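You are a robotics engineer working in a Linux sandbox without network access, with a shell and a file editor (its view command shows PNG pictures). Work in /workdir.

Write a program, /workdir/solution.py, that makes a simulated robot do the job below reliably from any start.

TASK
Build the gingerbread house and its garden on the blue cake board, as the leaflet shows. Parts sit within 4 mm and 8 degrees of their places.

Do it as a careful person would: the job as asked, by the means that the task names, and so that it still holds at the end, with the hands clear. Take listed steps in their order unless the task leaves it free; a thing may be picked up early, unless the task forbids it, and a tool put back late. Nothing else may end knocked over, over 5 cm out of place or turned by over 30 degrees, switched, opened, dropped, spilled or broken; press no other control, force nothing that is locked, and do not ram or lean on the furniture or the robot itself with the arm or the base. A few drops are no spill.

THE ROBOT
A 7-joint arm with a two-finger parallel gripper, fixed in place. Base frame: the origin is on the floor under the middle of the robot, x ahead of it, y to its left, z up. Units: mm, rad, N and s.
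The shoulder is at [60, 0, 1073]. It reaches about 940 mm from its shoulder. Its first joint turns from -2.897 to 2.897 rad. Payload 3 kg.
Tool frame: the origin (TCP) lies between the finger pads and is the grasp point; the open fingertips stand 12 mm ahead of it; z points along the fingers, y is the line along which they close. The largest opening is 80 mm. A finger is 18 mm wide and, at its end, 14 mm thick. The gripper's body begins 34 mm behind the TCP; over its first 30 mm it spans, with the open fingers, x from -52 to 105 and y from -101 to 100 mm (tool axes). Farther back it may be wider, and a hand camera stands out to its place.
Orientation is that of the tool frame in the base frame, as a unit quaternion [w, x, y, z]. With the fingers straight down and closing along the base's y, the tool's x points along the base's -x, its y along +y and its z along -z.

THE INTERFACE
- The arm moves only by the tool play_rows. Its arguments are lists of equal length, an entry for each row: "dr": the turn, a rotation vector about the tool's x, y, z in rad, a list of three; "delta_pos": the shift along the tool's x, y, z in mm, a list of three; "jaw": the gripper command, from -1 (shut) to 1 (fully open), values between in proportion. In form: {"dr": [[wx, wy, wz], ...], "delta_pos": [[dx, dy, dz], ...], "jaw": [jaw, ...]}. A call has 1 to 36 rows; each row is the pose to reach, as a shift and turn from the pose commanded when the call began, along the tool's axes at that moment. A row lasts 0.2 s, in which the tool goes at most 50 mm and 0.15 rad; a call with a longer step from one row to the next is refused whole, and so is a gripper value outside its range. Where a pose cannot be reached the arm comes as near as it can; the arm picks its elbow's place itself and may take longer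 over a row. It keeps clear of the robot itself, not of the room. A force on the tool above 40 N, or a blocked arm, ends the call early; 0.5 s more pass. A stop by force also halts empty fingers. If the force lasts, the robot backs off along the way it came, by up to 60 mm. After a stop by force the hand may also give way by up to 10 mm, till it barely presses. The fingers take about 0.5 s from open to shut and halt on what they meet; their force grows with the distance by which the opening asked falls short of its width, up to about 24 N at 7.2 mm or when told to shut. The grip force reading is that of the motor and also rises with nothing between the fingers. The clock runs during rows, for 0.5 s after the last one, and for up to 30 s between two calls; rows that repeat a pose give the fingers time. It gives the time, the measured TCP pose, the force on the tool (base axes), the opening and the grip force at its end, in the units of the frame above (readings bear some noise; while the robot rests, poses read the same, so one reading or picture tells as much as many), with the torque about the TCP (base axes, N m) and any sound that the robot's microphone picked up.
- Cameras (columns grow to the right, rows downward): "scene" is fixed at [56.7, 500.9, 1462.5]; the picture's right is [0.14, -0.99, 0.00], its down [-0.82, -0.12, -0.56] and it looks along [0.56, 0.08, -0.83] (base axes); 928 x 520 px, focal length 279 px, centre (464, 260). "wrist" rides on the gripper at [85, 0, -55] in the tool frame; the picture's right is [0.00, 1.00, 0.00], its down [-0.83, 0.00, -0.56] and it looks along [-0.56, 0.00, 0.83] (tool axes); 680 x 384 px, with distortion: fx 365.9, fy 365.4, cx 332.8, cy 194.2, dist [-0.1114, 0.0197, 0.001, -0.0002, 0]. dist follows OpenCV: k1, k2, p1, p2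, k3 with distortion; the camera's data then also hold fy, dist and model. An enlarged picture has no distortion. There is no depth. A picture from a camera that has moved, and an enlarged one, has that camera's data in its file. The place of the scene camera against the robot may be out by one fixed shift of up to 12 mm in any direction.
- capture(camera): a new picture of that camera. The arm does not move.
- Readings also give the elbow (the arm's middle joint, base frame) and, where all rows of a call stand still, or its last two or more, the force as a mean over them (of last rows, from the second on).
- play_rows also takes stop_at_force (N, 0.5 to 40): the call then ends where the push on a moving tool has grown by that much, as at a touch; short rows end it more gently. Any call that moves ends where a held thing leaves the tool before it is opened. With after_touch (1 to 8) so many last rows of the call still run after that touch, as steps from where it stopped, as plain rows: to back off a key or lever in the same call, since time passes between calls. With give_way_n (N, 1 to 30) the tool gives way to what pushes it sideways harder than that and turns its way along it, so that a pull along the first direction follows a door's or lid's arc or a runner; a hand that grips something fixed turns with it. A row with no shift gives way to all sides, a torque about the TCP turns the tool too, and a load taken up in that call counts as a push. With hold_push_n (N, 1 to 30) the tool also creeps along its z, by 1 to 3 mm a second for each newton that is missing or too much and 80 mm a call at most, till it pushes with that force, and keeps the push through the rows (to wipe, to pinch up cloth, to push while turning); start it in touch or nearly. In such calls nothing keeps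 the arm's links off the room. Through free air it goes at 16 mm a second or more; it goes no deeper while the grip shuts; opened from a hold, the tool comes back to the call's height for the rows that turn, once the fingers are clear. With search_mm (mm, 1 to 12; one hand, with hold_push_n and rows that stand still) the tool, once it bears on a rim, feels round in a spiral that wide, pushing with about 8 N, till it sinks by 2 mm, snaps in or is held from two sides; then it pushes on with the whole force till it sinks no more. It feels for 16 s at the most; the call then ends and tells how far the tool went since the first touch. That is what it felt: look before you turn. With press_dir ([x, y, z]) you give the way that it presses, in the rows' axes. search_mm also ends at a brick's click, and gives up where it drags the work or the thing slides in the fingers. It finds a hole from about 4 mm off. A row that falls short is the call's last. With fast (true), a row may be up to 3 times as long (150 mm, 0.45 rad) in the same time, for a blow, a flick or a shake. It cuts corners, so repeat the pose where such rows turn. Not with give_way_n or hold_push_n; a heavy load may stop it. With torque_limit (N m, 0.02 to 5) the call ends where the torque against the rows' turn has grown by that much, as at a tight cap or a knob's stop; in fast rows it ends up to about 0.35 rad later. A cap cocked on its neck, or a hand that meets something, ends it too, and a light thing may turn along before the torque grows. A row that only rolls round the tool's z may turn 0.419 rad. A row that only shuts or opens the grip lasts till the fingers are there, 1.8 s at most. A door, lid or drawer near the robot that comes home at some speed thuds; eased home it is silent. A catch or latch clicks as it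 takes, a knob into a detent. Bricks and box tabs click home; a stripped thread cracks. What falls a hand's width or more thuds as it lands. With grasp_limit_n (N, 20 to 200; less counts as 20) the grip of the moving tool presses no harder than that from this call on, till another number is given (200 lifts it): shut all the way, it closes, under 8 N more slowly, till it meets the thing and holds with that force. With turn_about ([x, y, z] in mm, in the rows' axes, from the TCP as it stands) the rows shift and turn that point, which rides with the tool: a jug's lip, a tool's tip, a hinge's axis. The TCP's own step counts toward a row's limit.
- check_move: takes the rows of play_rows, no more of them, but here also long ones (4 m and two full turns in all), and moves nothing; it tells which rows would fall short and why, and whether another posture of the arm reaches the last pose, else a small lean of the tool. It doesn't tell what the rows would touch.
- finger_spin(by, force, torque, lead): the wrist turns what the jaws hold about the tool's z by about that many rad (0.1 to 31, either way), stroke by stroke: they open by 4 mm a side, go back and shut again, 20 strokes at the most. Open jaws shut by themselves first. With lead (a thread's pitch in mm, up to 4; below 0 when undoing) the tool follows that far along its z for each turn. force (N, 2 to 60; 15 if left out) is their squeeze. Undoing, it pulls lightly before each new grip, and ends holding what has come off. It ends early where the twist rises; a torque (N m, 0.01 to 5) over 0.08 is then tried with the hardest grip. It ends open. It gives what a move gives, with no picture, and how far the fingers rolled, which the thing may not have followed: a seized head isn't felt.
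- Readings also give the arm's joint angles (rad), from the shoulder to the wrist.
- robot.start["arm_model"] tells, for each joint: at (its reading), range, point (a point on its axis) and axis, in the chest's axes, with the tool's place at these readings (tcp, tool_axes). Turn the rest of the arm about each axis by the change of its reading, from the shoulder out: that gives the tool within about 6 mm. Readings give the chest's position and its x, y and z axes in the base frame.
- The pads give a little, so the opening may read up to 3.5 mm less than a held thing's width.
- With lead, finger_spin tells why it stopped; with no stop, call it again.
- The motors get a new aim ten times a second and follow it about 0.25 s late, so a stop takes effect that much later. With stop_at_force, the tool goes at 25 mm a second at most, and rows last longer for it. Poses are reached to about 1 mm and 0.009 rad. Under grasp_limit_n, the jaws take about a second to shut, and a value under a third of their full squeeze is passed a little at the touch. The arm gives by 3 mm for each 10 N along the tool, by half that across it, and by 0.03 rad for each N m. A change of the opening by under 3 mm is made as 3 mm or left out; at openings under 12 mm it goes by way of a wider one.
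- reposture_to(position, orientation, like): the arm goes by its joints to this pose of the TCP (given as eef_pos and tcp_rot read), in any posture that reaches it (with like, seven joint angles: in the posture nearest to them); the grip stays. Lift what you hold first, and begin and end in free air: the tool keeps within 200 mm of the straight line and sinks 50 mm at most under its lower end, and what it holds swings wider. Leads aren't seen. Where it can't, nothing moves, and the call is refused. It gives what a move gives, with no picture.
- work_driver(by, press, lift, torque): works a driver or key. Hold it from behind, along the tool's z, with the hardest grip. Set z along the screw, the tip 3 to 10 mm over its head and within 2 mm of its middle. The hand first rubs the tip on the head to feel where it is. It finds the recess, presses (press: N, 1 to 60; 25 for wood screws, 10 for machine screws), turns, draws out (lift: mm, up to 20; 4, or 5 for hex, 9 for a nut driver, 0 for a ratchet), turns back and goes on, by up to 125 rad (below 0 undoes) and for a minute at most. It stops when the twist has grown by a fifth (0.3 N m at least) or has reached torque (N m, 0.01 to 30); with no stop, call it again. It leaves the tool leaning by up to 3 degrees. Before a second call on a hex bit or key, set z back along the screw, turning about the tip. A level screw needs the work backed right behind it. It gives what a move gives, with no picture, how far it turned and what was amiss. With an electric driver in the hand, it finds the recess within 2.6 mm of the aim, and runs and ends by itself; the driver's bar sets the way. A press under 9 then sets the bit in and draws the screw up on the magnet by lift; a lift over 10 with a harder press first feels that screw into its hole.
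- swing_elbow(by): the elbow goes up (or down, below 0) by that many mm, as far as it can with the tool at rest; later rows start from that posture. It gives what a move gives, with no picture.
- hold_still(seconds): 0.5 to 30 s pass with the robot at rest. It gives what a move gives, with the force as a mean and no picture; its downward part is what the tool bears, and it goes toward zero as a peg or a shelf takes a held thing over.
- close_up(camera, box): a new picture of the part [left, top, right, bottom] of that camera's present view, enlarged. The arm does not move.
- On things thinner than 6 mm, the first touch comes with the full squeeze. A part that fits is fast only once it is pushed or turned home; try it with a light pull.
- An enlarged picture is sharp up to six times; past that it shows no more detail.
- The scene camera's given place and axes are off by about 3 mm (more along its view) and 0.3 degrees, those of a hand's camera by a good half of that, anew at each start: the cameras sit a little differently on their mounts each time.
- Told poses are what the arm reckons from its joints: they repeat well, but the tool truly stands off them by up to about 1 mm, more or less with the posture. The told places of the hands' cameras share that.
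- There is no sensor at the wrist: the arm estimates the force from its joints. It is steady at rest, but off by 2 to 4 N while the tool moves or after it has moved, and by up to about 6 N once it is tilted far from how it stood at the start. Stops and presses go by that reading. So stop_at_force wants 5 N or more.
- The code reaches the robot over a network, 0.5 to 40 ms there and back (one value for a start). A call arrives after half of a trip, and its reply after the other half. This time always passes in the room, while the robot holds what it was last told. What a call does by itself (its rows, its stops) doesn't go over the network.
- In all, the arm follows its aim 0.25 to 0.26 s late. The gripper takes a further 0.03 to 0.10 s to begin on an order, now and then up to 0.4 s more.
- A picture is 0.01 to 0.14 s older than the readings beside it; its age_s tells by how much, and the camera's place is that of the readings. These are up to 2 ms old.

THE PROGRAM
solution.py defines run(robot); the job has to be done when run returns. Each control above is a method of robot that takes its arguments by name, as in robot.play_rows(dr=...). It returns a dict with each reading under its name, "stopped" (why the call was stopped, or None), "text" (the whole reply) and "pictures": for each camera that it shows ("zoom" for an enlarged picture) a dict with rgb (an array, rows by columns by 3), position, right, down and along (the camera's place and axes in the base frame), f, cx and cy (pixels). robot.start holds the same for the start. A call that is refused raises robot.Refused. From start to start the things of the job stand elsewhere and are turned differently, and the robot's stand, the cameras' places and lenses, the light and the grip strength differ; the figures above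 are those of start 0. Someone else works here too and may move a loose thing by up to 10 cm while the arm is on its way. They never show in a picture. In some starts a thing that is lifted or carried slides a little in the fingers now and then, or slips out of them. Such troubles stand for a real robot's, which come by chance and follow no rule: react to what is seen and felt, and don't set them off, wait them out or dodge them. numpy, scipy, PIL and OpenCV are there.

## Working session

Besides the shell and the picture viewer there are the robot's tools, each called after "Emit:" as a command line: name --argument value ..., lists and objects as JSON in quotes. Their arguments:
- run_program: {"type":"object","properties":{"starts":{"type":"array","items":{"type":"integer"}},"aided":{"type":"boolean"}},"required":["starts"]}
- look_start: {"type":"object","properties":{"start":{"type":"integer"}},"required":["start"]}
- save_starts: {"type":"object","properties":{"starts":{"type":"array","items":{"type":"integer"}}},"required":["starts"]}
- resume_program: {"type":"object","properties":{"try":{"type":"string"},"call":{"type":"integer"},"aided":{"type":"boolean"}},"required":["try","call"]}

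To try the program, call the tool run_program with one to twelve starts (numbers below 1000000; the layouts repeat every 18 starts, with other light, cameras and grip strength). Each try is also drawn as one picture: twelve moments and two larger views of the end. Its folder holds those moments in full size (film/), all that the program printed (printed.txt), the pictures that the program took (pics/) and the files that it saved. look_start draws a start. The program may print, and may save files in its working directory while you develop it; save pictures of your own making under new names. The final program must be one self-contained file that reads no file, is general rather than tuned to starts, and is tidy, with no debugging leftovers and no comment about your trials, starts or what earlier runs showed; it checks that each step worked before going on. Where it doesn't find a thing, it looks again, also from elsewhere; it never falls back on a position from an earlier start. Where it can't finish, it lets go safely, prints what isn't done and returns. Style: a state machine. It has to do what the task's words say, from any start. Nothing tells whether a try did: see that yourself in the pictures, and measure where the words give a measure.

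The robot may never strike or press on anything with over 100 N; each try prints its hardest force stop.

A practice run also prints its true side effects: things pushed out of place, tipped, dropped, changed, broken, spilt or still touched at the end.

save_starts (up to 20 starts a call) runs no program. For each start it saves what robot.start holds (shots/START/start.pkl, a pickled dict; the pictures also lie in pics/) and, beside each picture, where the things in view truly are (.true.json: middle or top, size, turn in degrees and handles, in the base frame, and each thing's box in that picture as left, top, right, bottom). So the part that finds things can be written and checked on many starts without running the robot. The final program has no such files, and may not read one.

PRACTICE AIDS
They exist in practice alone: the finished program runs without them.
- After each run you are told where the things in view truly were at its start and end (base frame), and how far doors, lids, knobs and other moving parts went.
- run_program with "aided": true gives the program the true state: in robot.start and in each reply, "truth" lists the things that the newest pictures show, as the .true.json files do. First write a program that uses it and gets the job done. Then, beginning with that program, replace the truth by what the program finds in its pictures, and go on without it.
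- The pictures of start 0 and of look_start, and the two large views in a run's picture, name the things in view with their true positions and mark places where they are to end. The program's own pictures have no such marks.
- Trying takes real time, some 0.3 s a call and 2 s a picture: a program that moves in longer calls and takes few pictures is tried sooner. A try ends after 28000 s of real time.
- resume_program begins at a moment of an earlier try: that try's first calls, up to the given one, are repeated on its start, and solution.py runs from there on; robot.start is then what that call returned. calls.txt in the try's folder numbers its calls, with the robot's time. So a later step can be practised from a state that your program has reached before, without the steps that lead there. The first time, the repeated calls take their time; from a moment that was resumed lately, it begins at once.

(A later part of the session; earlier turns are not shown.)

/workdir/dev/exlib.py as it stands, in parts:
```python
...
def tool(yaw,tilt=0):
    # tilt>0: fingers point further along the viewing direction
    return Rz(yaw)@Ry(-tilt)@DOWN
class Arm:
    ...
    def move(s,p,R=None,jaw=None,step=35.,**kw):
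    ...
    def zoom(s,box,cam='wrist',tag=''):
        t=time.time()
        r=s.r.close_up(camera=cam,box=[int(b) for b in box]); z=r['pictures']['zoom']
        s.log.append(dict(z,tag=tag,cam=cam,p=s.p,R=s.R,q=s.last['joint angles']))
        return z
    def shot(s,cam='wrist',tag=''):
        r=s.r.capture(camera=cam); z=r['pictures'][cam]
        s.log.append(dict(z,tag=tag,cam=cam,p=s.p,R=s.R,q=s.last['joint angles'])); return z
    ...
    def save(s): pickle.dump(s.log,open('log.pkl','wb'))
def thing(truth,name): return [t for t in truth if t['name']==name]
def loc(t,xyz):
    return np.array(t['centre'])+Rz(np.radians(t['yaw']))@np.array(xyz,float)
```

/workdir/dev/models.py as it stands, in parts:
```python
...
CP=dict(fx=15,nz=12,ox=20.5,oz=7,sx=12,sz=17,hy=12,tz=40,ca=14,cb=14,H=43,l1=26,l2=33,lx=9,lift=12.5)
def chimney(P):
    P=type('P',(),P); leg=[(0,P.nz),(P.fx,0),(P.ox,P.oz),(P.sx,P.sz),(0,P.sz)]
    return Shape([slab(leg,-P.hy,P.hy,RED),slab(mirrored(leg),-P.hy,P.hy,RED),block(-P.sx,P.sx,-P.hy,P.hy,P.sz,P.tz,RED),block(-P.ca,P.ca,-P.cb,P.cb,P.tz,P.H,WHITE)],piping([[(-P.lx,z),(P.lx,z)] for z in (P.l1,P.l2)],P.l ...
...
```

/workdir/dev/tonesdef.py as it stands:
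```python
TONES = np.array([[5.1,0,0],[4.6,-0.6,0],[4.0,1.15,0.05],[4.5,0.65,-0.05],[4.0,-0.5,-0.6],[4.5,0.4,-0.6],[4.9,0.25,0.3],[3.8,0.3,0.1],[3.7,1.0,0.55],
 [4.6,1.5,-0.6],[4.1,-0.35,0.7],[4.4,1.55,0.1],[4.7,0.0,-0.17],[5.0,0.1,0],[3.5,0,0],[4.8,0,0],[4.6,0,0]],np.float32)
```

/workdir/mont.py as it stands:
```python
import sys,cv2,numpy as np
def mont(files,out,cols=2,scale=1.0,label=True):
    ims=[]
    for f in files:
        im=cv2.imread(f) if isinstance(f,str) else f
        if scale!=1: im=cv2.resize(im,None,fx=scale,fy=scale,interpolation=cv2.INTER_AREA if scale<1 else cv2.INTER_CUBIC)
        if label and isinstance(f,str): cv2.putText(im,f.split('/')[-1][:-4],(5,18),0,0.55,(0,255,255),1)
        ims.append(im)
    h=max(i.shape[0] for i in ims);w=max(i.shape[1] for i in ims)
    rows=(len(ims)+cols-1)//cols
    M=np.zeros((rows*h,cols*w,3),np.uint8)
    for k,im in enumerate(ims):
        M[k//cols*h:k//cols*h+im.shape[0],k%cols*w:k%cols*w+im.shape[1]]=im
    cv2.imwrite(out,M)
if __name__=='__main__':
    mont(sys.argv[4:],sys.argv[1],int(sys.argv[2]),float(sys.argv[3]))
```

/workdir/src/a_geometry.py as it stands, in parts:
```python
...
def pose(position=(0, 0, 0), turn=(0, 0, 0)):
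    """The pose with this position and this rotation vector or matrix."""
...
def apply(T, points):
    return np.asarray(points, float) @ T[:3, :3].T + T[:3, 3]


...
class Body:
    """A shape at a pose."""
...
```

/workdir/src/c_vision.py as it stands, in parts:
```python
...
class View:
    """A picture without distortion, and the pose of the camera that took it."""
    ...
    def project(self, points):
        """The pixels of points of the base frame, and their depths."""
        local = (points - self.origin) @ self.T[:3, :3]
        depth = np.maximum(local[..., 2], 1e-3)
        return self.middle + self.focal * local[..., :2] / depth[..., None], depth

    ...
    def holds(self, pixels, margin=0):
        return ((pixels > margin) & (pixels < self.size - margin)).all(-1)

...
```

```bash
cd /workdir; cat dev/models.py; cat dev/exlib.py; cat dev/ex4.py
```

```text
import sys; sys.path[:0]=['/workdir/src']
from a_geometry import *
(WHITE,BLUE,GINGER,WOOD,DARK_GREEN,PALE_GREEN,PINK,CHOCOLATE,RED,YELLOW,PURPLE,ORANGE,CLOTH,CREAM,BLACK,STEEL)=range(16)
BP=dict(hx=145,hy=115,th=10,w=6,ci=2,cd=2.5,H=16,hyc=37.5,ox=55.5,oy=45,ix=47.5,iy=37,
        dy=-24.3,dx=15.8,dg=4,dh=12,tx=108,ty=-27,tg=3.5,tl=26.7,tgap=4.2,tH=12,fx=78,fy=-94,fl=31,fg=4,fH=12,
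        sx=25,sy=-94,si=6.6,so=11.7,sH=18,sci=1.7,scd=2.,gx=46,gy=-54,gy0=-58,gi=10.7,go=14.8,gH=7,gci=1.4,gcd=1.5)
def board(P):
    P=type('P',(),P); ch=(P.ci,P.cd); w=P.w; S=[block(-P.hx,P.hx,-P.hy,P.hy,-P.th,0,BLUE)]
    for s in (-1,1):
        a,b=sorted((P.hyc+s*P.oy,P.hyc+s*(P.oy+w))); S.append(rail(-P.ox-w,P.ox+w,a,b,P.H,ch,WHITE))
        a,b=sorted((s*P.ox,s*(P.ox+w))); S.append(rail(a,b,P.hyc-P.oy,P.hyc+P.oy,P.H,ch,WHITE))
        a,b=sorted((P.hyc+s*P.iy,P.hyc+s*(P.iy-w))); S.append(rail(-P.ix,P.ix,a,b,P.H,ch,WHITE))
        a,b=sorted((s*P.ix,s*(P.ix-w))); S.append(rail(a,b,P.hyc-P.iy+w,P.hyc+P.iy-w,P.H,ch,WHITE))
        for t in (-1,1):
            a,b=sorted((P.ty+t*P.tl,P.ty+t*(P.tl+w))); S.append(rail(s*P.tx-P.tg-w,s*P.tx+P.tg+w,a,b,P.tH,ch,WHITE))
            a,b=sorted((P.ty+t*P.tl,P.ty+t*P.tgap))
            for x0 in (s*P.tx-P.tg-w,s*P.tx+P.tg): S.append(rail(x0,x0+w,a,b,P.tH,ch,WHITE))
        S+=socket(s*P.fx,P.fy,P.fl,P.fg,w,P.fH,ch,WHITE)
        S+=collar(s*P.sx,P.sy,P.si,P.so,P.sH,(P.sci,P.scd),WHITE)
        S+=collar(s*P.gx,P.gy,P.gi,P.go,P.gH,(P.gci,P.gcd),WHITE)
    S+=collar(0,P.gy0,P.gi,P.go,P.gH,(P.gci,P.gcd),WHITE)
    S+=socket(0,P.dy,P.dx,P.dg,w,P.dh,ch,WHITE)
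    return Shape(S)
GP=dict(b=55,z1=40,x2=67,z2=42.5,x3=77,z3=55.5,x4=71,z4=60,x5=65,z5=53.5,H=105,lx=52.5,lz=58,lH=99,cz=74,cr=9,wx=35,wz=35,whx=8,whz=10,lift=4.0)
def gable(P):
    P=type('P',(),P)
    hook=[(P.x2,P.z2),(P.x3,P.z3),(P.x4,P.z4),(P.x5,P.z5)]
    S=[block(-P.b,P.b,-3.5,3.5,0,P.z1,GINGER),slab(symmetric([(P.b,P.z1),(P.x2,P.z2),(P.x5,P.z5),(0,P.H)]),-3.5,3.5,GINGER),slab(hook,-3.5,3.5,GINGER),slab(mirrored(hook),-3.5,3.5,GINGER)]
    return Shape(S,piping([[(-P.lx,P.lz),(0,P.lH),(P.lx,P.lz)],arc(0,P.cz,P.cr,0,2*np.pi,12)]+window(-P.wx,P.wz,P.whx,P.whz)+window(P.wx,P.wz,P.whx,P.whz),P.lift))
WP=dict(b=37,H=58,wz=30,whx=13,whz=10,lift=4.0)
def wall(P):
    P=type('P',(),P)
    return Shape([block(-P.b,P.b,-3.5,3.5,0,P.H,GINGER)],piping(window(0,P.wz,P.whx,P.whz),P.lift))
TP=dict(b=26,z0=9,x1=18.5,z1=28,x2=21.5,x3=13,z3=48,x4=16.5,x5=9,z5=70,g=3.5,gz=34,xt=2,zt=78,lift=3.5,la=7,lb1=22,lb2=18,lb3=14,lz1=16,lz2=33,lz3=53,ld=3)
def tree_lines(P):
    return piping([[(s*P.la,z),(s*b,z-P.ld)] for s in (-1,1) for b,z in ((P.lb1,P.lz1),(P.lb2,P.lz2),(P.lb3,P.lz3))],P.lift)
def dark(P):
    P=type('P',(),P); xg=P.x2+(P.x3-P.x2)*(P.gz-P.z1)/(P.z3-P.z1)
    O=[symmetric([(P.b,0),(P.b,P.z0),(P.x1,P.z1)]),symmetric([(P.x2,P.z1),(xg,P.gz)])]
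    for o in ([(P.g,P.gz),(xg,P.gz),(P.x3,P.z3),(P.g,P.z3)],[(P.g,P.z3),(P.x4,P.z3),(P.x5,P.z5),(P.g,P.z5)]): O+=[o,mirrored(o)]
    return Shape([slab(o,-3,3,DARK_GREEN) for o in O],tree_lines(P))
def pale(P):
    P=type('P',(),P); xg=P.x2+(P.x3-P.x2)*(P.gz-P.z1)/(P.z3-P.z1)
    O=[symmetric([(xg,P.gz),(P.x3,P.z3)]),symmetric([(P.x4,P.z3),(P.x5,P.z5),(P.xt,P.zt)])]
    for o in ([(P.g,0),(P.b,0),(P.b,P.z0),(P.x1,P.z1),(P.g,P.z1)],[(P.g,P.z1),(P.x2,P.z1),(xg,P.gz),(P.g,P.gz)]): O+=[o,mirrored(o)]
    return Shape([slab(o,-3,3,PALE_GREEN) for o in O],tree_lines(P))
FP=dict(b=30,z0=29,H=34,lz=18.5,lx=27,l0=9,l1=29,lift=4.0)
def fence(P):
    P=type('P',(),P); q=P.b/4; xs=[-3*q,-q,q,3*q]
    return Shape([slab([(x-q,0),(x+q,0),(x+q,P.z0),(x,P.H),(x-q,P.z0)],-3.5,3.5,PINK) for x in xs],piping([[(-P.lx,P.lz),(P.lx,P.lz)]]+[[(x,P.l0),(x,P.l1)] for x in xs],P.lift))
DP=dict(b=15,z0=32,lr=11,lz=31,l0=10,l1=35,lift=4.0)
def door(P):
    P=type('P',(),P)
    return Shape([slab([(-P.b,0),(P.b,0)]+arc(0,P.z0,P.b,0,np.pi,8),-3.5,3.5,CHOCOLATE)],piping([arc(0,P.lz,P.lr,0,np.pi,6),[(0,P.l0),(0,P.l1)]],P.lift))
SP=dict(r=6,H=56)
def stick(P): return Shape(lathed([(P['r'],0),(P['r'],P['H'])],WHITE))
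RP=dict(hx=41.5,hy=60,t=6,dx=6,da=13,db=13,dz=24,ca=14.5,cb=14.5,H=27)
def roof(P):
    P=type('P',(),P)
    return Shape([block(-P.hx,P.hx,-P.hy,P.hy,0,P.t,GINGER),block(P.dx-P.da,P.dx+P.da,-P.db,P.db,P.t,P.dz,GINGER),block(P.dx-P.ca,P.dx+P.ca,-P.cb,P.cb,P.dz,P.H,WHITE)])
UP=dict(r0=9.5,r1=9.5,z1=10,r2=8,z2=16,r3=4.5,z3=20)
def gum(P,m):
    P=type('P',(),P); return Shape(lathed([(P.r0,0),(P.r1,P.z1),(P.r2,P.z2),(P.r3,P.z3)],m))
RACKPOS=dict(gable=[(-68,212),(-108,265)],wall=[(-32,159),(-144,159)],dark=[(-78,53),(-168,53)],pale=[(-78,106),(-168,106)],fence=[(-78,0),(-168,0)],stick=[(0,53),(0,106)],door=[(0,0)])
KP=dict(x0=-210,x1=36,y0=-24,y1=293,w=5,h=12,hs=14,g=4.3,e=1,ci=1.3,cd=2,si=7,so=11.5)
def rack(P):
    P=type('P',(),P); S=[block(P.x0,P.x1,P.y0,P.y1,-10,0,WOOD)]
    for k,hx,t in (('gable',55,0),('wall',37,0),('dark',26,-.5),('pale',26,-.5),('fence',30,0),('door',15,0)):
        for x,y in RACKPOS[k]: S+=socket(x,y,hx+P.e,P.g+t,P.w,P.h,(P.ci,P.cd),WOOD)
    for x,y in RACKPOS['stick']: S+=collar(x,y,P.si,P.so,P.hs,(P.ci,P.cd),WOOD)
    return Shape(S)
CP=dict(fx=15,nz=12,ox=20.5,oz=7,sx=12,sz=17,hy=12,tz=40,ca=14,cb=14,H=43,l1=26,l2=33,lx=9,lift=12.5)
def chimney(P):
    P=type('P',(),P); leg=[(0,P.nz),(P.fx,0),(P.ox,P.oz),(P.sx,P.sz),(0,P.sz)]
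    return Shape([slab(leg,-P.hy,P.hy,RED),slab(mirrored(leg),-P.hy,P.hy,RED),block(-P.sx,P.sx,-P.hy,P.hy,P.sz,P.tz,RED),block(-P.ca,P.ca,-P.cb,P.cb,P.tz,P.H,WHITE)],piping([[(-P.lx,z),(P.lx,z)] for z in (P.l1,P.l2)],P.lift))
YP=dict(hx=115,hy=160,z=4,h=12,w=5)
def tray(P):
    P=type('P',(),P)
    return Shape([block(-P.hx+1,P.hx-1,-P.hy+1,P.hy-1,0,P.z,CREAM)]+socket(0,0,P.hx-P.w,P.hy-P.w,P.w,P.h,(1,1),STEEL))
import numpy as np, pickle, time
from scipy.spatial.transform import Rotation as Rot
VERB=0
def Rz(a): return Rot.from_rotvec([0,0,a]).as_matrix()
def Ry(a): return Rot.from_rotvec([0,a,0]).as_matrix()
def Rx(a): return Rot.from_rotvec([a,0,0]).as_matrix()
DOWN=np.diag([-1.,1,-1])
CAMP=np.array([85,0,-55.]); 
CA=np.arctan2(0.5637,0.8259)
def tool(yaw,tilt=0):
    # tilt>0: fingers point further along the viewing direction
    return Rz(yaw)@Ry(-tilt)@DOWN
class Arm:
    def __init__(s,robot):
        s.r=robot; s.last=robot.start; s.jaw=1.; s.log=[]
    @property
    def p(s): return np.array(s.last['eef_pos'],float)
    @property
    def R(s):
        w,x,y,z=s.last['tcp_rot']; return Rot.from_quat([x,y,z,w]).as_matrix()
    def move(s,p,R=None,jaw=None,step=35.,**kw):
        if R is None: R=s.R
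        if jaw is not None: s.jaw=jaw
        d=s.R.T@(np.array(p)-s.p); w=Rot.from_matrix(s.R.T@R).as_rotvec()
        n=int(max(2,np.ceil(np.linalg.norm(d)/step),np.ceil(np.linalg.norm(w)/0.13)))
        f=np.r_[np.arange(1,n+1)/n,1]
        t=time.time()
        s.last=s.r.play_rows(dr=[list(w*a) for a in f],delta_pos=[list(d*a) for a in f],jaw=[s.jaw]*len(f),**kw)
        if VERB: print('move',np.round(p,1),'err',np.round(s.p-p,1),np.round(Rot.from_matrix(s.R@R.T).as_rotvec(),3),'stop',s.last['stopped'],'q',s.last['joint angles'],'F',s.last['force'],'w',s.last['width'],s.last['grasp_force'],'t',s.last['time_s'],'pics',list(s.last.get('pictures',{}) or {}),'real %.1f'%(time.time()-t))
        return s.last
    def view(s,target,yaw,pitch,dist):
        R=tool(yaw,pitch-CA)
        along=R@np.array([-np.sin(CA),0,np.cos(CA)])
        p=np.array(target)-along*dist-R@CAMP
        s.move(p,R)
    def zoom(s,box,cam='wrist',tag=''):
        t=time.time()
        r=s.r.close_up(camera=cam,box=[int(b) for b in box]); z=r['pictures']['zoom']
        s.log.append(dict(z,tag=tag,cam=cam,p=s.p,R=s.R,q=s.last['joint angles']))
        return z
    def shot(s,cam='wrist',tag=''):
        r=s.r.capture(camera=cam); z=r['pictures'][cam]
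        s.log.append(dict(z,tag=tag,cam=cam,p=s.p,R=s.R,q=s.last['joint angles'])); return z
    def zoom_at(s,pic,pt,mm,cam='wrist',tag=''):
        d=np.array(pt)-pic['position']; z=d@pic['along']
        u=pic['cx']+pic['f']*(d@pic['right'])/z; v=pic['cy']+pic['f']*(d@pic['down'])/z
        h=pic['f']*mm/z/2; H,W=pic['rgb'].shape[:2]
        return s.zoom([max(0,u-h*W/H),max(0,v-h),min(W,u+h*W/H),min(H,v+h)],cam,tag)
    def save(s): pickle.dump(s.log,open('log.pkl','wb'))
def thing(truth,name): return [t for t in truth if t['name']==name]
def loc(t,xyz):
    return np.array(t['centre'])+Rz(np.radians(t['yaw']))@np.array(xyz,float)
def run(robot):
    a=Arm(robot)
    RR=Rz(np.radians(-49.16)); O=np.array([143.47,470.63,750]); ry=np.radians(-49.16)
    a.move([300,450,1000],tool(ry+np.pi/2))
    out=[]
    for k in range(14):
        r=robot.play_rows(dr=[[0,0,0]],delta_pos=[[0.3 if k<8 else -0.3,0,0]],jaw=[1]); out.append(np.round(a.R.T@(np.array(r['eef_pos'])-a.p),1).tolist())
    print(out); a.last=r
    c=robot.check_move(dr=[[0,0,0],[0,0,3.],[0,0,0]],delta_pos=[[0,0,50],[0,0,50],[-500,0,0]],jaw=[1,1,1]); print({k:v for k,v in c.items() if k not in('truth',)})
    c=robot.check_move(dr=[[0,0,0]],delta_pos=[[0,0,50]],jaw=[1]); print(c['text'])
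    def test(p,R,op,up,tag):
        p=np.array(p)-R[:,2]*3
        a.move([p[0],p[1],960],R,jaw=op/40-1); a.move(p+[0,0,40],R); a.move(p,R,step=10)
        a.last=robot.play_rows(dr=[[0,0,0]]*3,delta_pos=[[0,0,0]]*3,jaw=[-1]*3); a.jaw=-1
        print(tag,a.last['width'],a.last['grasp_force'],a.last['force'],np.round(a.p-p,1),a.last['stopped'])
        a.move(p+[0,0,up],R,step=15); print('  up',a.last['width'],a.last['force'],a.last['stopped'])
        a.zoom([0,0,680,384],tag=tag)
        a.move(p+[0,0,15],R,step=15); a.move(p+[0,0,-4],R,step=4,stop_at_force=6)
        print('  down',a.last['force'],np.round(a.p-p,1),a.last['stopped'],a.last['time_s'])
        a.move(a.p,jaw=op/40-1); a.move([p[0],p[1],960],R)
    test(O+RR@[-68,212,84],tool(ry+np.pi),25,60,'gable')
    test(O+RR@[-78+15,106,52],tool(ry+np.pi),22,40,'pale')
    test(O+RR@[0,0,28],tool(ry+np.pi/2,0.5),44,40,'door')
    test(O+RR@[0,53,46],tool(ry+np.pi/2),26,40,'stick')
    a.move([400,300,1000],tool(0))
    test([573.15,141.99,744+32],tool(np.radians(-86.09+90)),45,40,'chimney')
    test([545.12,193.93,744+14],tool(np.radians(4)),34,40,'gum')
    test(np.array([645.2,282.11,744])+Rz(np.radians(-42.85))@[8.3,0,18],tool(np.radians(-42.85)),45,40,'roof')
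    a.save()
```

View /workdir/start0/pics/000_scene.png

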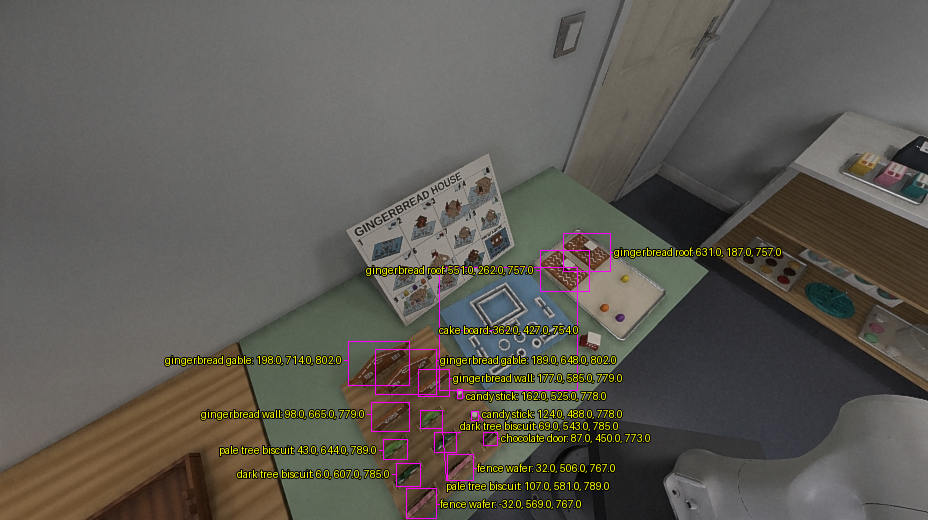

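```bash
cd /workdir; cat dev/shapefit.py dev/rect.py dev/show.py; ls runs/007_start4 runs/007_start4/pics runs/002_start15/pics shots/0 shots/0/pics; cat shots/0/pics/*scene.true.json | head -c 1500
```

```text
import sys,pickle; sys.path[:0]=['/workdir','/workdir/dev']
from models import *
from mont import mont
exec(open('/workdir/dev/tonesdef.py').read()); exec(open('/workdir/src/c_vision.py').read())
TABLE=Body(Shape([block(-600,1500,-600,1500,730,740,CLOTH)]),np.eye(4))
def draw(view,marks,res=None,s=1):
    im=cv2.resize(np.clip(view.rgb[:,:,::-1]*1.2,0,255).astype(np.uint8),None,fx=s,fy=s)
    for k,m in enumerate(marks):
        for i,p in enumerate(m.pixels):
            good=(m.qualities[i]*(np.abs(m.offsets[i])<0.6)).max()>0.3
            cv2.circle(im,tuple(np.round((p*s-0.5)*16).astype(int)),14,((0,255,0) if m.weights[i]>.5 else (255,255,0)) if good else (0,0,255),-1,cv2.LINE_AA,4)
    return im
def pts(shape,m):
    pc=np.vstack([shape.edges[:,:2],shape.lines[:,:2]])[m.source]
    return pc[:,0]+m.share[:,None]*(pc[:,1]-pc[:,0])
def bundle(pics,groups,make,P,free,Ts,dofs,others,corr,fitcam,sigmas,viewsig=(0.4,0.001),verbose=True,psig=1.5,count=700):
    """pics: list of pictures; groups: pose-group id per picture; Ts: list of body poses sharing the shape"""
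    G=sorted(set(groups)); gv=np.zeros((len(G),6)); P=dict(P); P0=dict(P); corr=corr.copy(); Ts=[T.copy() for T in Ts]
    views=[View(p) for p in pics]; dofs=np.array(dofs,float); fd=np.flatnonzero(dofs)
    for sg in sigmas:
        shape=make(P); bodies=[Body(shape,T) for T in Ts]; rowsJ=[];rowsr=[];W=[];M=[]
        shapes=[make({**P,k:P[k]+1e-3}) for k in free]
        n=len(free)+len(Ts)*len(fd)+6+6*len(G); o1=len(free); o2=o1+len(Ts)*len(fd); offs=[];qs=[]
        for v,g in zip(views,groups):
            gi=G.index(g); v.T=v.told@corr@pose(gv[gi,:3],gv[gi,3:]); ms=[]
            for bi,b in enumerate(bodies):
                m=Marks(v,b,bodies+others,max(3*sg,1.5),count)
                if not len(m): continue
                ms.append(m); J=np.zeros((len(m),n)); rb=m.rates(b.T,b.T)
                for k,s2 in enumerate(shapes): J[:,k]=((pts(s2,m)-m.points)/1e-3*rb[:,:3]).sum(1)
                J[:,o1+bi*len(fd):o1+(bi+1)*len(fd)]=rb[:,fd]
                rc=-m.rates(b.T,v.T); J[:,o2:o2+6]=rc; J[:,o2+6+6*gi:o2+12+6*gi]=rc
                rowsJ.append(J); offs.append(m.offsets); qs.append(m.qualities*m.weights[:,None])
            M.append(ms)
        J=np.vstack(rowsJ); offs=np.vstack(offs); qs=np.vstack(qs)
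        ps=np.r_[np.full(o1,psig),np.tile(dofs[fd],len(Ts)),np.array([3,3,3,.006,.006,.006])*(1 if fitcam else 1e-5),np.tile([viewsig[0]]*3+[viewsig[1]]*3,len(G))]
        cur=np.r_[[P[k]-P0[k] for k in free],np.zeros(o2-o1),twist(corr)*fitcam,gv.ravel()]
        d=np.zeros(n)
        for it in range(6):
            r=offs-(J@d)[:,None]; l=qs*np.exp(-0.5*(r/sg)**2); k=l.argmax(1); ii=np.arange(len(k)); w=l[ii,k]/(max(sg,0.4)**2*4)
            d=np.linalg.solve(J.T@(J*w[:,None])+np.diag(1/ps**2),J.T@(w*offs[ii,k])-cur/ps**2)
        for i,kk in enumerate(free): P[kk]+=d[i]
        for bi in range(len(Ts)):
            t=np.zeros(6); t[fd]=d[o1+bi*len(fd):o1+(bi+1)*len(fd)]; Ts[bi]=Ts[bi]@pose(t[:3],t[3:])
        corr=corr@pose(d[o2:o2+3],d[o2+3:o2+6]); gv+=d[o2+6:].reshape(-1,6)
        rr=r[ii,k][l[ii,k]>0.15]
        if verbose: print('sg',sg,'n',len(k),'inl',len(rr),'rms %.3f'%rr.std())
    return P,Ts,corr,gv,views,M
def rp(P): return {k:round(float(v),2) for k,v in P.items()}
def rT(T): t=twist(T); return np.r_[np.round(t[:3],2),np.round(np.degrees(t[3:]),2)].tolist()
import numpy as np,cv2,pickle
from scipy.spatial.transform import Rotation as Rot
def Rz(a): return Rot.from_rotvec([0,0,a]).as_matrix()
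def proj(p,X):
    d=X-p['position']; z=d@p['along']
    return np.stack([p['cx']+p['f']*(d@p['right'])/z,p['cy']+p['f']*(d@p['down'])/z],-1)
def rect(p,O,U,V,ur,vr,s=5,grid=10,gain=1.3,off=0.5):
    us=np.arange(ur[0],ur[1],1/s); vs=np.arange(vr[1],vr[0],-1/s)
    X=O+us[None,:,None]*U+vs[:,None,None]*V
    uv=(proj(p,X)-off).astype(np.float32)
    im=cv2.remap(p['rgb'][:,:,::-1],uv[...,0],uv[...,1],cv2.INTER_CUBIC)
    im=np.clip(im*gain,0,255).astype(np.uint8); ov=im.copy()
    for u in range(int(np.ceil(ur[0]/grid))*grid,int(ur[1]),grid):
        x=int(round((u-ur[0])*s)); cv2.line(ov,(x,0),(x,9999),(0,255,255),1); cv2.putText(im,str(u),(x+1,10),0,0.35,(0,255,255),1);cv2.putText(ov,str(u),(x+1,10),0,0.35,(0,255,255),1)
    for v in range(int(np.ceil(vr[0]/grid))*grid,int(vr[1]),grid):
        y=int(round((vr[1]-v)*s)); cv2.line(ov,(0,y),(9999,y),(0,255,255),1); cv2.putText(im,str(v),(1,y-1),0,0.35,(0,255,255),1);cv2.putText(ov,str(v),(1,y-1),0,0.35,(0,255,255),1)
    return cv2.addWeighted(im,0.72,ov,0.28,0)
import sys,pickle,cv2,numpy as np
sys.path.insert(0,'/workdir')
from mont import mont
L=pickle.load(open(sys.argv[1]+'/log.pkl','rb'))
ims=[]
for i in sys.argv[4:]:
    im=L[int(i)]['rgb'][:,:,::-1].copy(); cv2.putText(im,i+' '+str(L[int(i)].get('tag','')),(5,18),0,0.55,(0,255,255),1); ims.append(im)
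mont(ims,'/workdir/m.png',int(sys.argv[2]),float(sys.argv[3]))
runs/002_start15/pics:
000_scene.json
000_scene.png
000_wrist.json
000_wrist.png
001_zoom.json
001_zoom.png
002_zoom.json
002_zoom.png
003_zoom.json
003_zoom.png
004_zoom.json
004_zoom.png
005_zoom.json
005_zoom.png
006_zoom.json
006_zoom.png
007_zoom.json
007_zoom.png
008_zoom.json
008_zoom.png
009_zoom.json
009_zoom.png
010_zoom.json
010_zoom.png

runs/007_start4:
calls.txt
film
film.png
log.pkl
pics
printed.txt
solution.py

runs/007_start4/pics:
000_scene.json
000_scene.png
000_wrist.json
000_wrist.png
027_zoom.json
027_zoom.png
039_zoom.json
039_zoom.png
052_zoom.json
052_zoom.png
064_zoom.json
064_zoom.png
078_zoom.json
078_zoom.png
090_zoom.json
090_zoom.png
103_zoom.json
103_zoom.png

shots/0:
pics
start.pkl

shots/0/pics:
000_scene.json
000_scene.png
000_scene.true.json
000_wrist.json
000_wrist.png
000_wrist.true.json
{"time_s": 0.0, "things": [{"name": "cake board", "centre": [362.0, 427.0, 754.0], "size": [290.0, 230.0, 28.0], "yaw": -51.0, "tilt": 0, "foot_top_z": [740.0, 768.0], "box": [439, 267, 577, 390]}, {"name": "gingerbread gable", "centre": [189.0, 648.0, 802.0], "size": [154.0, 7.0, 105.0], "yaw": -45.0, "tilt": 0, "foot_top_z": [750.0, 855.0], "box": [375, 349, 436, 394]}, {"name": "gingerbread wall", "centre": [98.0, 665.0, 779.0], "size": [74.0, 7.0, 58.0], "yaw": -45.0, "tilt": 0, "foot_top_z": [750.0, 808.0], "box": [371, 402, 409, 431]}, {"name": "gingerbread roof", "centre": [551.0, 262.0, 757.0], "size": [83.0, 120.0, 27.0], "yaw": -43.0, "tilt": 0, "foot_top_z": [744.0, 771.0], "box": [540, 250, 589, 291]}, {"name": "dark tree biscuit", "centre": [6.0, 607.0, 785.0], "size": [52.0, 6.0, 70.0], "yaw": -45.0, "tilt": 0, "foot_top_z": [750.0, 820.0], "box": [396, 463, 420, 486]}, {"name":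 "pale tree biscuit", "centre": [43.0, 644.0, 789.0], "size": [52.0, 6.0, 78.0], "yaw": -45.0, "tilt": 0, "foot_top_z": [750.0, 828.0], "box": [383, 439, 407, 459]}, {"name": "fence wafer", "centre": [-32.0, 569.0, 767.0], "size": [60.0, 7.0, 34.0], "yaw": -45.0, "tilt": 0, "foot_top_z": [750.0, 784.0], "box": [406, 488, 436, 518]}, {"name": "candy stick", "centre": [124.0, 488.0, 778.0], "size": [12.0, 12.0, 56.0], "yaw": -45.0, "tilt": 0, "foot_top_z": [750.0, 806.0], "box": [471, 411, 478, 420]}, {"name": "gingerbread gable", "centre": [198.0, 714.0, 802.0], "size": [154.0, 7.0, 105.0]
```

```bash
cd /workdir; cat runs/007_start4/printed.txt | cut -c1-400; sed -n 66,84p runs/007_start4/calls.txt | cut -c1-260; python3 dev/show.py runs/007_start4 2 1 4 5; ls runs/007_start4/film
```

```text
[[0.0, -0.4, 0.0], [1.2, -0.6, -0.3], [1.2, -0.6, -0.3], [1.2, -0.6, -0.3], [2.1, -0.8, -0.2], [2.0, -0.8, -0.2], [2.1, -0.7, -0.2], [2.8, -0.8, -0.5], [2.5, -1.0, -0.8], [2.5, -1.0, -0.8], [1.5, -0.8, -0.8], [1.6, -0.8, -0.8], [1.6, -0.8, -0.8], [0.6, -0.7, -0.9]]
{'stopped': None, 'text': "would fall short: row 2, 3 (row 2: the arm would meet the robot's body; short by 0.0 mm and 0.768 rad; no clear posture reaches the last pose from here)", 'would fall short': "row 2, 3 (row 2: the arm would meet the robot's body; short by 0.0 mm and 0.768 rad; no clear posture reaches the last pose from here)", 'pictures': {}}
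every row is in reach
gable 6.5 21.0 [-0.8, -0.5, -1.0] [-0.1 -0.3 -0.2] None
  up 6.5 [-2.3, 0.6, -2.8] None
  down [-1.8, -1.8, 0.2] [0.5 0.3 0. ] stopped in row 6: the force on the tool changed by as much as was asked; the commanded pose now lies on the row's line, as far along as the tool got 25.2
pale 6.0 21.0 [-0.7, -1.2, -1.9] [-0.3 -0.2  0.2] None
  up 6.0 [-0.7, -2.4, -2.7] None
  down [-1.2, -0.6, 0.8] [-0.4  0.5  0. ] stopped in row 6: the force on the tool changed by as much as was asked; the commanded pose now lies on the row's line, as far along as the tool got 38.4
door 29.0 20.9 [-0.9, -1.3, -0.2] [ 0.1 -0.2 -0. ] None
  up 29.0 [0.0, -1.8, -3.5] None
  down [-2.6, -2.4, 1.8] [0.4 0.2 0.2] stopped in row 6: the force on the tool changed by as much as was asked; the commanded pose now lies on the row's line, as far along as the tool got 54.1
stick 12.0 20.7 [0.0, -0.4, -1.7] [ 0.1  0.1 -0.1] None
  up 12.0 [0.1, 1.0, -2.9] None
  down [-0.5, -1.6, 1.6] [0.3 0.3 0.1] stopped in row 6: the force on the tool changed by as much as was asked; the commanded pose now lies on the row's line, as far along as the tool got 67.4
chimney 0.0 16.5 [-2.5, 0.2, -0.7] [-0.1 -0.5  0.8] None
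  up 0.0 [-1.7, 1.0, -1.4] None
  down [-1.4, -0.5, 0.9] [-0.   0.6 -4.2] None 84.2
gum 17.0 21.3 [0.3, -0.8, -0.9] [ 0.3  0.1 -0.2] None
  up 17.0 [-1.5, -0.3, -1.8] None
  down [-1.9, -1.3, 0.4] [ 0.5 -0.4  0.1] stopped in row 6: the force on the tool changed by as much as was asked; the commanded pose now lies on the row's line, as far along as the tool got 97.6
roof 28.0 21.3 [-0.4, -0.1, 0.8] [ 0.3 -0.1  0.3] None
  up 28.0 [-0.7, -0.9, -2.1] None
  down [-0.6, -0.4, 0.7] [0.5 0.8 0.1] stopped in row 6: the force on the tool changed by as much as was asked; the commanded pose now lies on the row's line, as far along as the tool got 111.8
66 84.2 s play_rows
67 85.6 s play_rows
68 87.5 s play_rows
69 88.6 s play_rows
70 90.3 s play_rows
71 92.1 s play_rows
72 93.4 s play_rows
73 94.7 s play_rows
74 94.7 s close_up
75 95.9 s play_rows
76 97.6 s play_rows
77 99.0 s play_rows
78 100.9 s play_rows
79 103.0 s play_rows
80 104.7 s play_rows
81 106.3 s play_rows
82 107.6 s play_rows
83 108.9 s play_rows
84 108.9 s close_up
00_0s.png
01_10s.png
02_22s.png
03_34s.png
04_45s.png
05_55s.png
06_62s.png
07_73s.png
08_84s.png
09_96s.png
10_109s.png
11_115s.png
```

View /workdir/m.png

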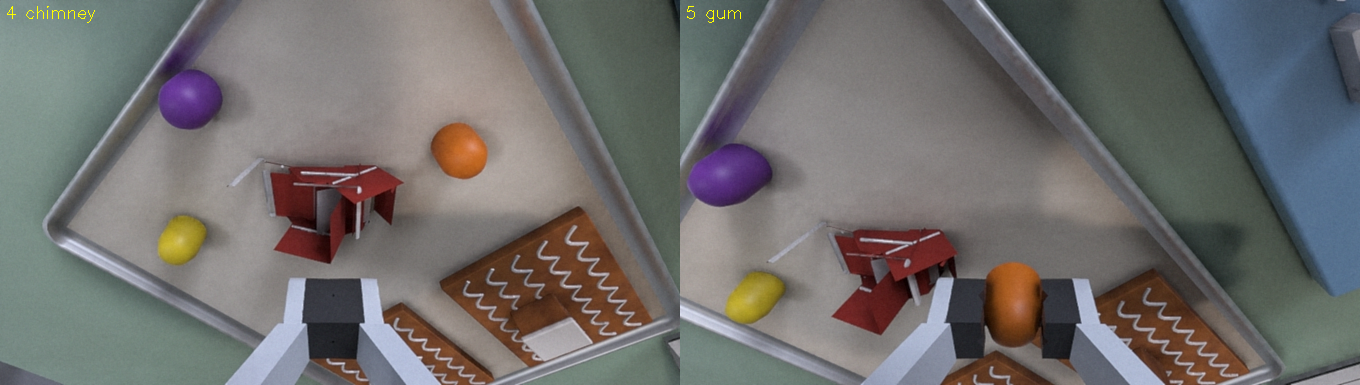

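```bash
cd /workdir; cat > /tmp/t1.py <<'E'
import sys; sys.path[:0]=['/workdir/dev']
from shapefit import *
L=pickle.load(open('runs/004_start4/log.pkl','rb'))
corr=pickle.load(open('/tmp/corr4.pkl','rb'))
if not isinstance(corr,np.ndarray): print(type(corr)); 
P=dict(CP); P.update(fx=20.85,nz=11.7,ox=20.8,oz=15.4,sx=13.76,sz=21,hy=12.67,tz=41.85,ca=14.94,cb=13.79,H=44.2)
b=Body(chimney(P),pose((573.15,141.99,744),Z*rad(-86.09)))
ims=[]
for i,p in enumerate(L):
    v=View(p,corr); px,d=v.project(b.centre)
    if v.holds(px,20):
        print(i,p['tag'],px,d/v.focal[0])
        h=int(45*v.focal[0]/d); im=cv2.getRectSubPix(v.rgb[:,:,::-1].copy(),(2*h,2*h),tuple(map(float,px)))
        im=cv2.resize(im,(400,400),interpolation=cv2.INTER_CUBIC); s=200/h
        for a,c in ((X,(0,0,255)),(Y,(0,255,0))):
            q=(v.project(apply(b.T,[[0,0,44],np.r_[a[:2]*25,44]]))[0]-px)*s+200
            cv2.line(im,tuple(q[0].astype(int)),tuple(q[1].astype(int)),c,1)
        ims.append(im)
mont(ims,'m.png',4,1)
E
python3 /tmp/t1.py
```

```text
27 tray0 [342.57659579  99.01081143] 0.8518642665675219
28 trayfull0 [339.8347014  112.19551484] 0.9730910908479323
30 loose [356.2376318 296.6115829] 0.24878825447848954
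31 loose [126.05393015 184.93399097] 0.23876553683351825
32 loose [522.73273063 331.75793633] 0.24856604956780057
34 tray1 [344.05156317 121.4191099 ] 0.7167952879646118
35 trayfull1 [341.03504008 131.93403717] 0.8186210636096559
37 loose [353.90059064 276.65449865] 0.260307941800891
38 loose [122.35100883 215.71671768] 0.2383896281089311
39 loose [520.64747887 337.6566429 ] 0.2705535225900047
40 loose [280.79257155 352.33918185] 0.3128501850225727
41 tray2 [239.15777581 195.28004266] 0.8696278281475659
42 trayfull2 [249.16054292 196.54709949] 0.9930924693014989
44 loose [446.08444023 184.03444355] 0.24508085673371677
46 loose [450.69998709  96.40254331] 0.2193766106404866
```

View /workdir/m.png

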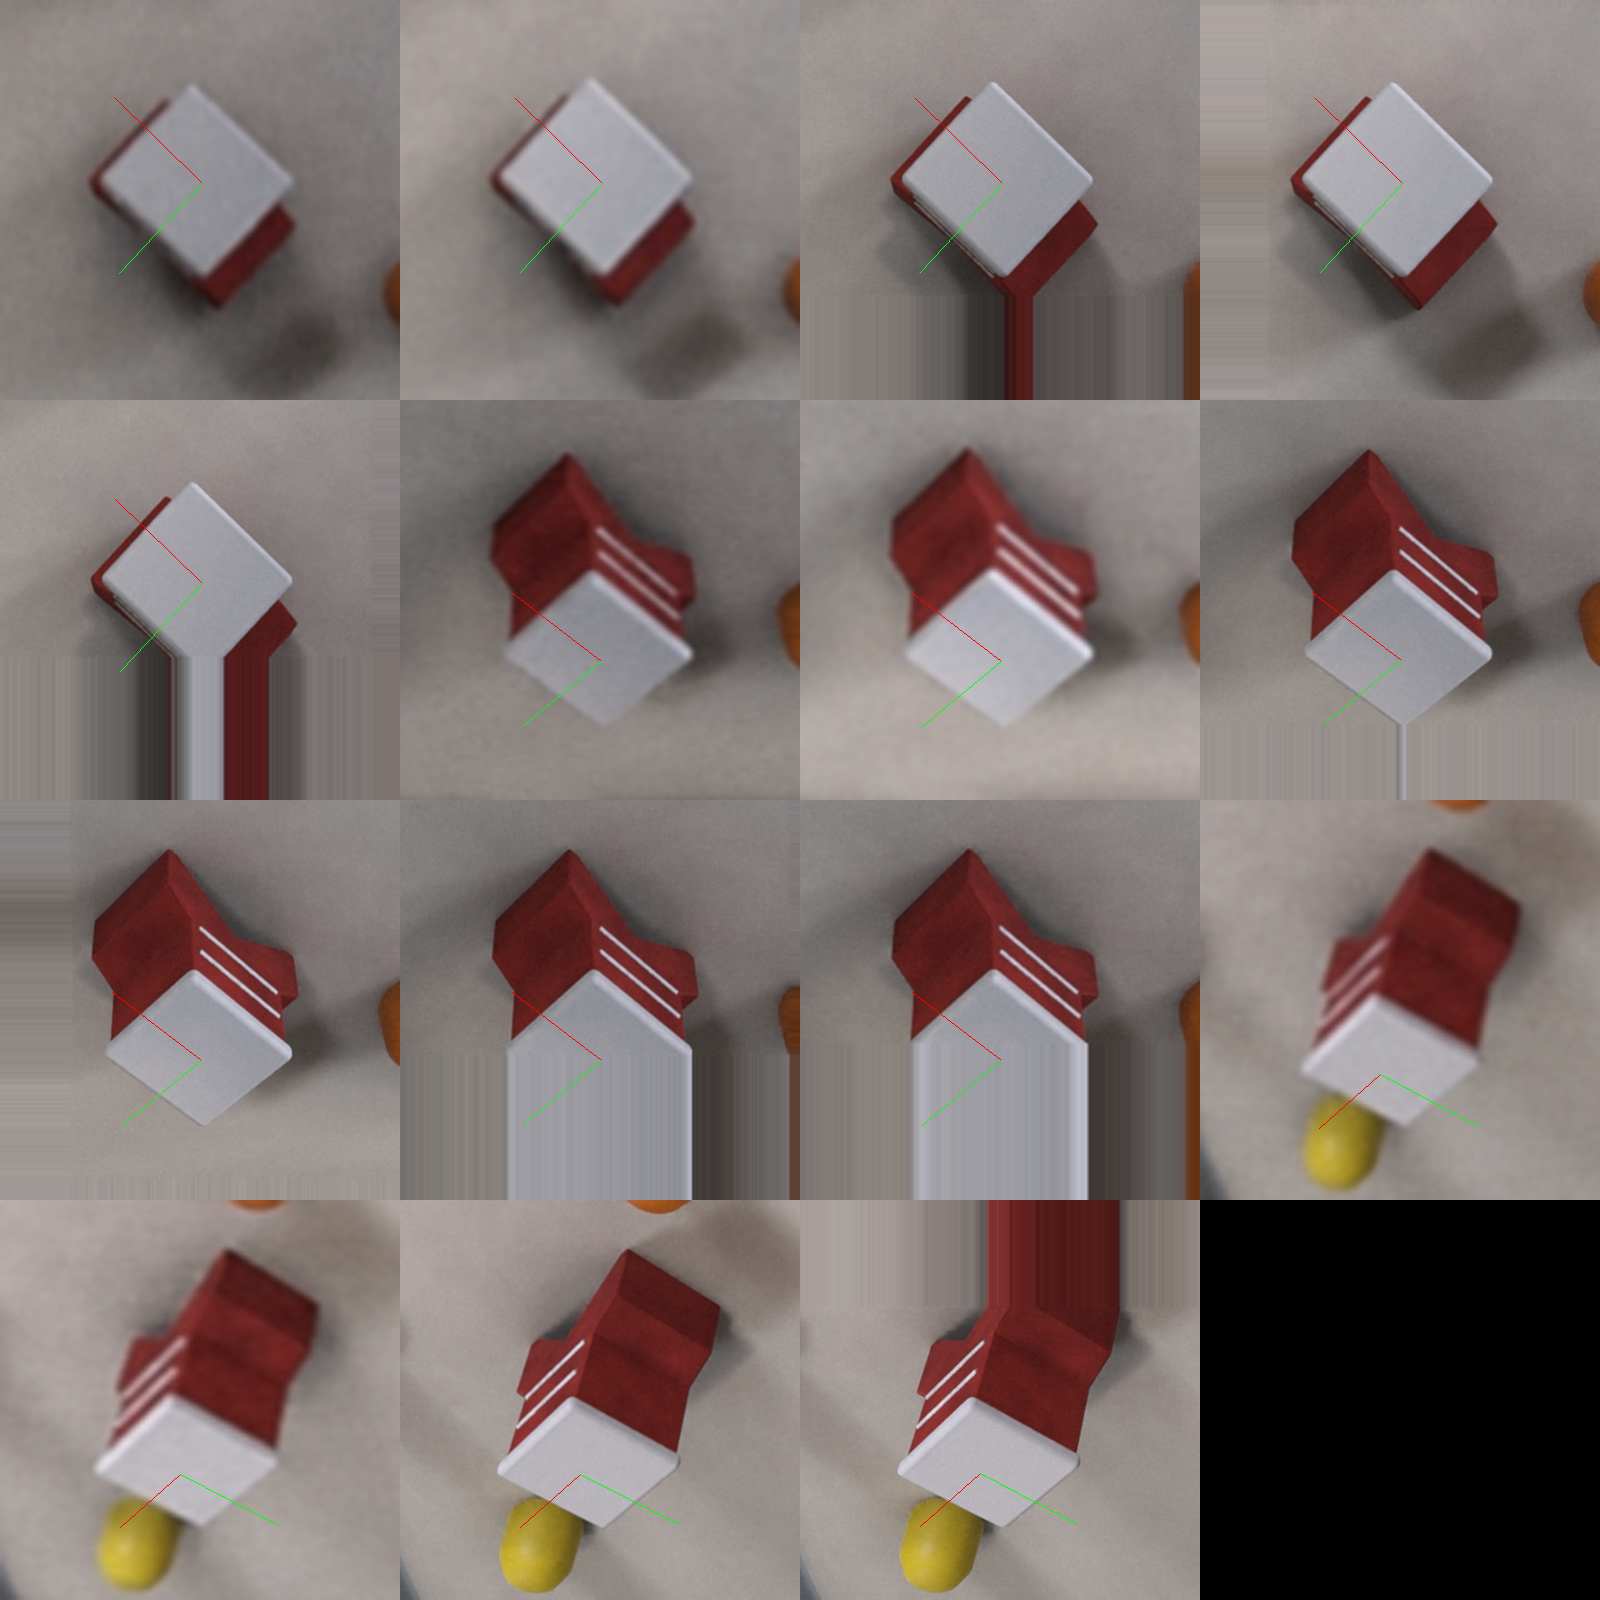

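```bash
cd /workdir; cat > dev/ex5.py <<'E'
def run(robot):
    a=Arm(robot)
    a.move([400,300,1000],tool(0))
    def jaw(op,**kw):
        a.jaw=max(-1,op/40-1); t=a.last['time_s']
        a.last=robot.play_rows(dr=[[0,0,0]]*2,delta_pos=[[0,0,0]]*2,jaw=[a.jaw]*2,**kw)
        print('  ask',op,kw,'w',a.last['width'],'g',a.last['grasp_force'],'dt %.1f'%(a.last['time_s']-t),a.last['stopped'])
        return a.last['width']
    for name,yaw,w in (('y',-86.09+180-90-90+90+90-90+0,25.3),('x',-86.09+90,27.5)):
        if name=='y': yaw=-86.09
        R=tool(np.radians(yaw)); p=np.array([573.15,141.99,744+32])-R[:,2]*3
        print(name,np.round(R[:,1],2))
        a.move([p[0],p[1],900],R,jaw=45/40-1); a.move(p+[0,0,40],R); a.move(p,R,step=10)
        jaw(w+4.5,grasp_limit_n=200); jaw(w-1.5); jaw(w-4.5); 
        if jaw(w-8)<10: break
        jaw(45); 
        if jaw(0,grasp_limit_n=20)<10: break
        a.zoom([0,0,680,384],tag=name)
        jaw(w+5,grasp_limit_n=200)
        if jaw(0)<10: break
        jaw(45)
        if jaw(0)<10: break
        jaw(45)
        a.move([p[0],p[1],900],R)
    a.zoom([0,0,680,384],tag='end')
    a.save()
E
cat dev/exlib.py dev/ex5.py > solution.py
```

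```text
(no output)
```

Emit:
run_program --starts '[4]' --aided true

```text
start 4: the program ran to its end; ended at 14 s after 11 calls; force stops 0; side effects: house chimney broken; bit~0/5 is still touched; picture: runs/008_start4/film.png
truly, at the start (base frame, mm): cake board middle [397.0, 374.0, 754.0], turned -44.0 degrees; gingerbread gable middle [260.0, 662.0, 802.0], turned -49.0 degrees; gingerbread wall middle [170.0, 685.0, 779.0], turned -49.0 degrees; gingerbread roof middle [647.0, 283.0, 757.0], turned -43.0 degrees; dark tree biscuit middle [74.0, 634.0, 785.0], turned -49.0 degrees; pale tree biscuit middle [114.0, 668.0, 789.0], turned -49.0 degrees; fence wafer middle [34.0, 599.0, 767.0], turned -49.0 degrees; candy stick middle [185.0, 507.0, 778.0], turned -49.0 degrees; gingerbread gable middle [274.0, 727.0, 802.0], turned -49.0 degrees; gingerbread wall middle [244.0, 600.0, 779.0], turned -49.0 degrees; gingerbread roof middle [727.0, 208.0, 757.0], turned -43.0 degrees; dark tree biscuit middle [133.0, 566.0, 785.0], turned -49.0 degrees; pale tree biscuit middle [173.0, 600.0, 789.0], turned -49.0 degrees; fence wafer middle [93.0, 531.0, 767.0], turned -49.0 degrees; candy stick middle [225.0, 541.0, 778.0], turned -49.0 degrees; chocolate door middle [144.0, 472.0, 773.0], turned -49.0 degrees
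truly, at the end (base frame, mm): cake board middle [397.0, 374.0, 754.0], turned -44.0 degrees; gingerbread gable middle [260.0, 662.0, 802.0], turned -49.0 degrees; gingerbread wall middle [170.0, 685.0, 779.0], turned -49.0 degrees; gingerbread roof middle [647.0, 283.0, 757.0], turned -43.0 degrees; dark tree biscuit middle [74.0, 634.0, 785.0], turned -49.0 degrees; pale tree biscuit middle [114.0, 668.0, 789.0], turned -49.0 degrees; fence wafer middle [34.0, 599.0, 767.0], turned -49.0 degrees; candy stick middle [185.0, 507.0, 778.0], turned -49.0 degrees; gingerbread gable middle [274.0, 727.0, 802.0], turned -49.0 degrees; gingerbread wall middle [244.0, 600.0, 779.0], turned -49.0 degrees; gingerbread roof middle [727.0, 208.0, 757.0], turned -43.0 degrees; dark tree biscuit middle [133.0, 566.0, 785.0], turned -49.0 degrees; pale tree biscuit middle [173.0, 600.0, 789.0], turned -49.0 degrees; fence wafer middle [93.0, 531.0, 767.0], turned -49.0 degrees; candy stick middle [225.0, 541.0, 778.0], turned -49.0 degrees; chocolate door middle [144.0, 472.0, 773.0], turned -49.0 degrees
y [1.   0.07 0.  ]
  ask 29.8 {'grasp_limit_n': 200} w 30.0 g 0.1 dt 1.2 None
  ask 23.8 {} w 26.0 g 6.0 dt 0.9 None
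  ask 20.8 {} w 26.0 g 17.4 dt 1.1 None
  ask 17.3 {} w 16.0 g 0.0 dt 0.7 stopped in row 2: the held thing left the tool; the commanded pose is now the measured one
  ask 45 {} w 45.0 g 0.0 dt 1.5 None
  ask 0 {'grasp_limit_n': 20} w 2.0 g 20.9 dt 1.2 None
```

```bash
cd /workdir; cat > dev/ex6.py <<'E'
def run(robot):
    a=Arm(robot); tr=robot.start['truth']
    a.log.append(dict(robot.start['pictures']['scene'],tag='scene',truth=tr))
    FULL=[0,0,680,384]
    def bearing(p): return np.arctan2(p[1],p[0]-60)
    def view(target,yaw,pitch,dist,tag,zooms=()):
        a.view(np.array(target,float),yaw,pitch,dist)
        if a.last['stopped']: print(tag,a.last['stopped'])
        z=a.zoom(FULL,tag=tag); 
        for b in zooms: a.zoom(b,tag=tag+'z')
    B=thing(tr,'cake board')[0]; c=np.array(B['centre']); c[2]=750; b=bearing(c); r=np.hypot(c[0]-60,c[1])
    a.move(a.p+[0,0,1100-a.p[2]])
    for k in (1,0,-1):
        bb=b+k*0.6
        view([60+r*np.cos(bb),r*np.sin(bb),745],bb,0.35,440,'over%d'%k)
    a.shot('scene',tag='scene2')
    d=np.array([np.cos(b),np.sin(b),0])
    view(c+d*220+[0,0,130],b,1.0,480,'leaflet',[[170,96,510,288]])
    view(c,b,0.1,260,'board0',[[170,96,510,288]])
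    view(c,b+1.1,0.6,260,'board1')
    view(c,b-1.1,0.6,260,'board2')
    D=thing(tr,'chocolate door')[0]; rc=loc(D,[-88,135,0]); rc[2]=770; rb=bearing(rc)
    view(rc,np.radians(D['yaw']+90),0.5,330,'rack0',[[170,96,510,288]])
    view(rc,np.radians(D['yaw']+150),0.5,300,'rack1')
    a.move([400,300,1080],tool(0.6))
    ro=thing(tr,'gingerbread roof'); tc=(np.array(ro[0]['centre'])+ro[1]['centre'])/2-d*80; tc[2]=745
    view(tc,bearing(tc),0.5,330,'tray0',[[170,96,510,288]])
    a.save()
E
cat dev/exlib.py dev/ex6.py > solution.py; df -h /workdir | tail -1
```

```text
/dev/vda        252G  1.6G   80G   2% /
```

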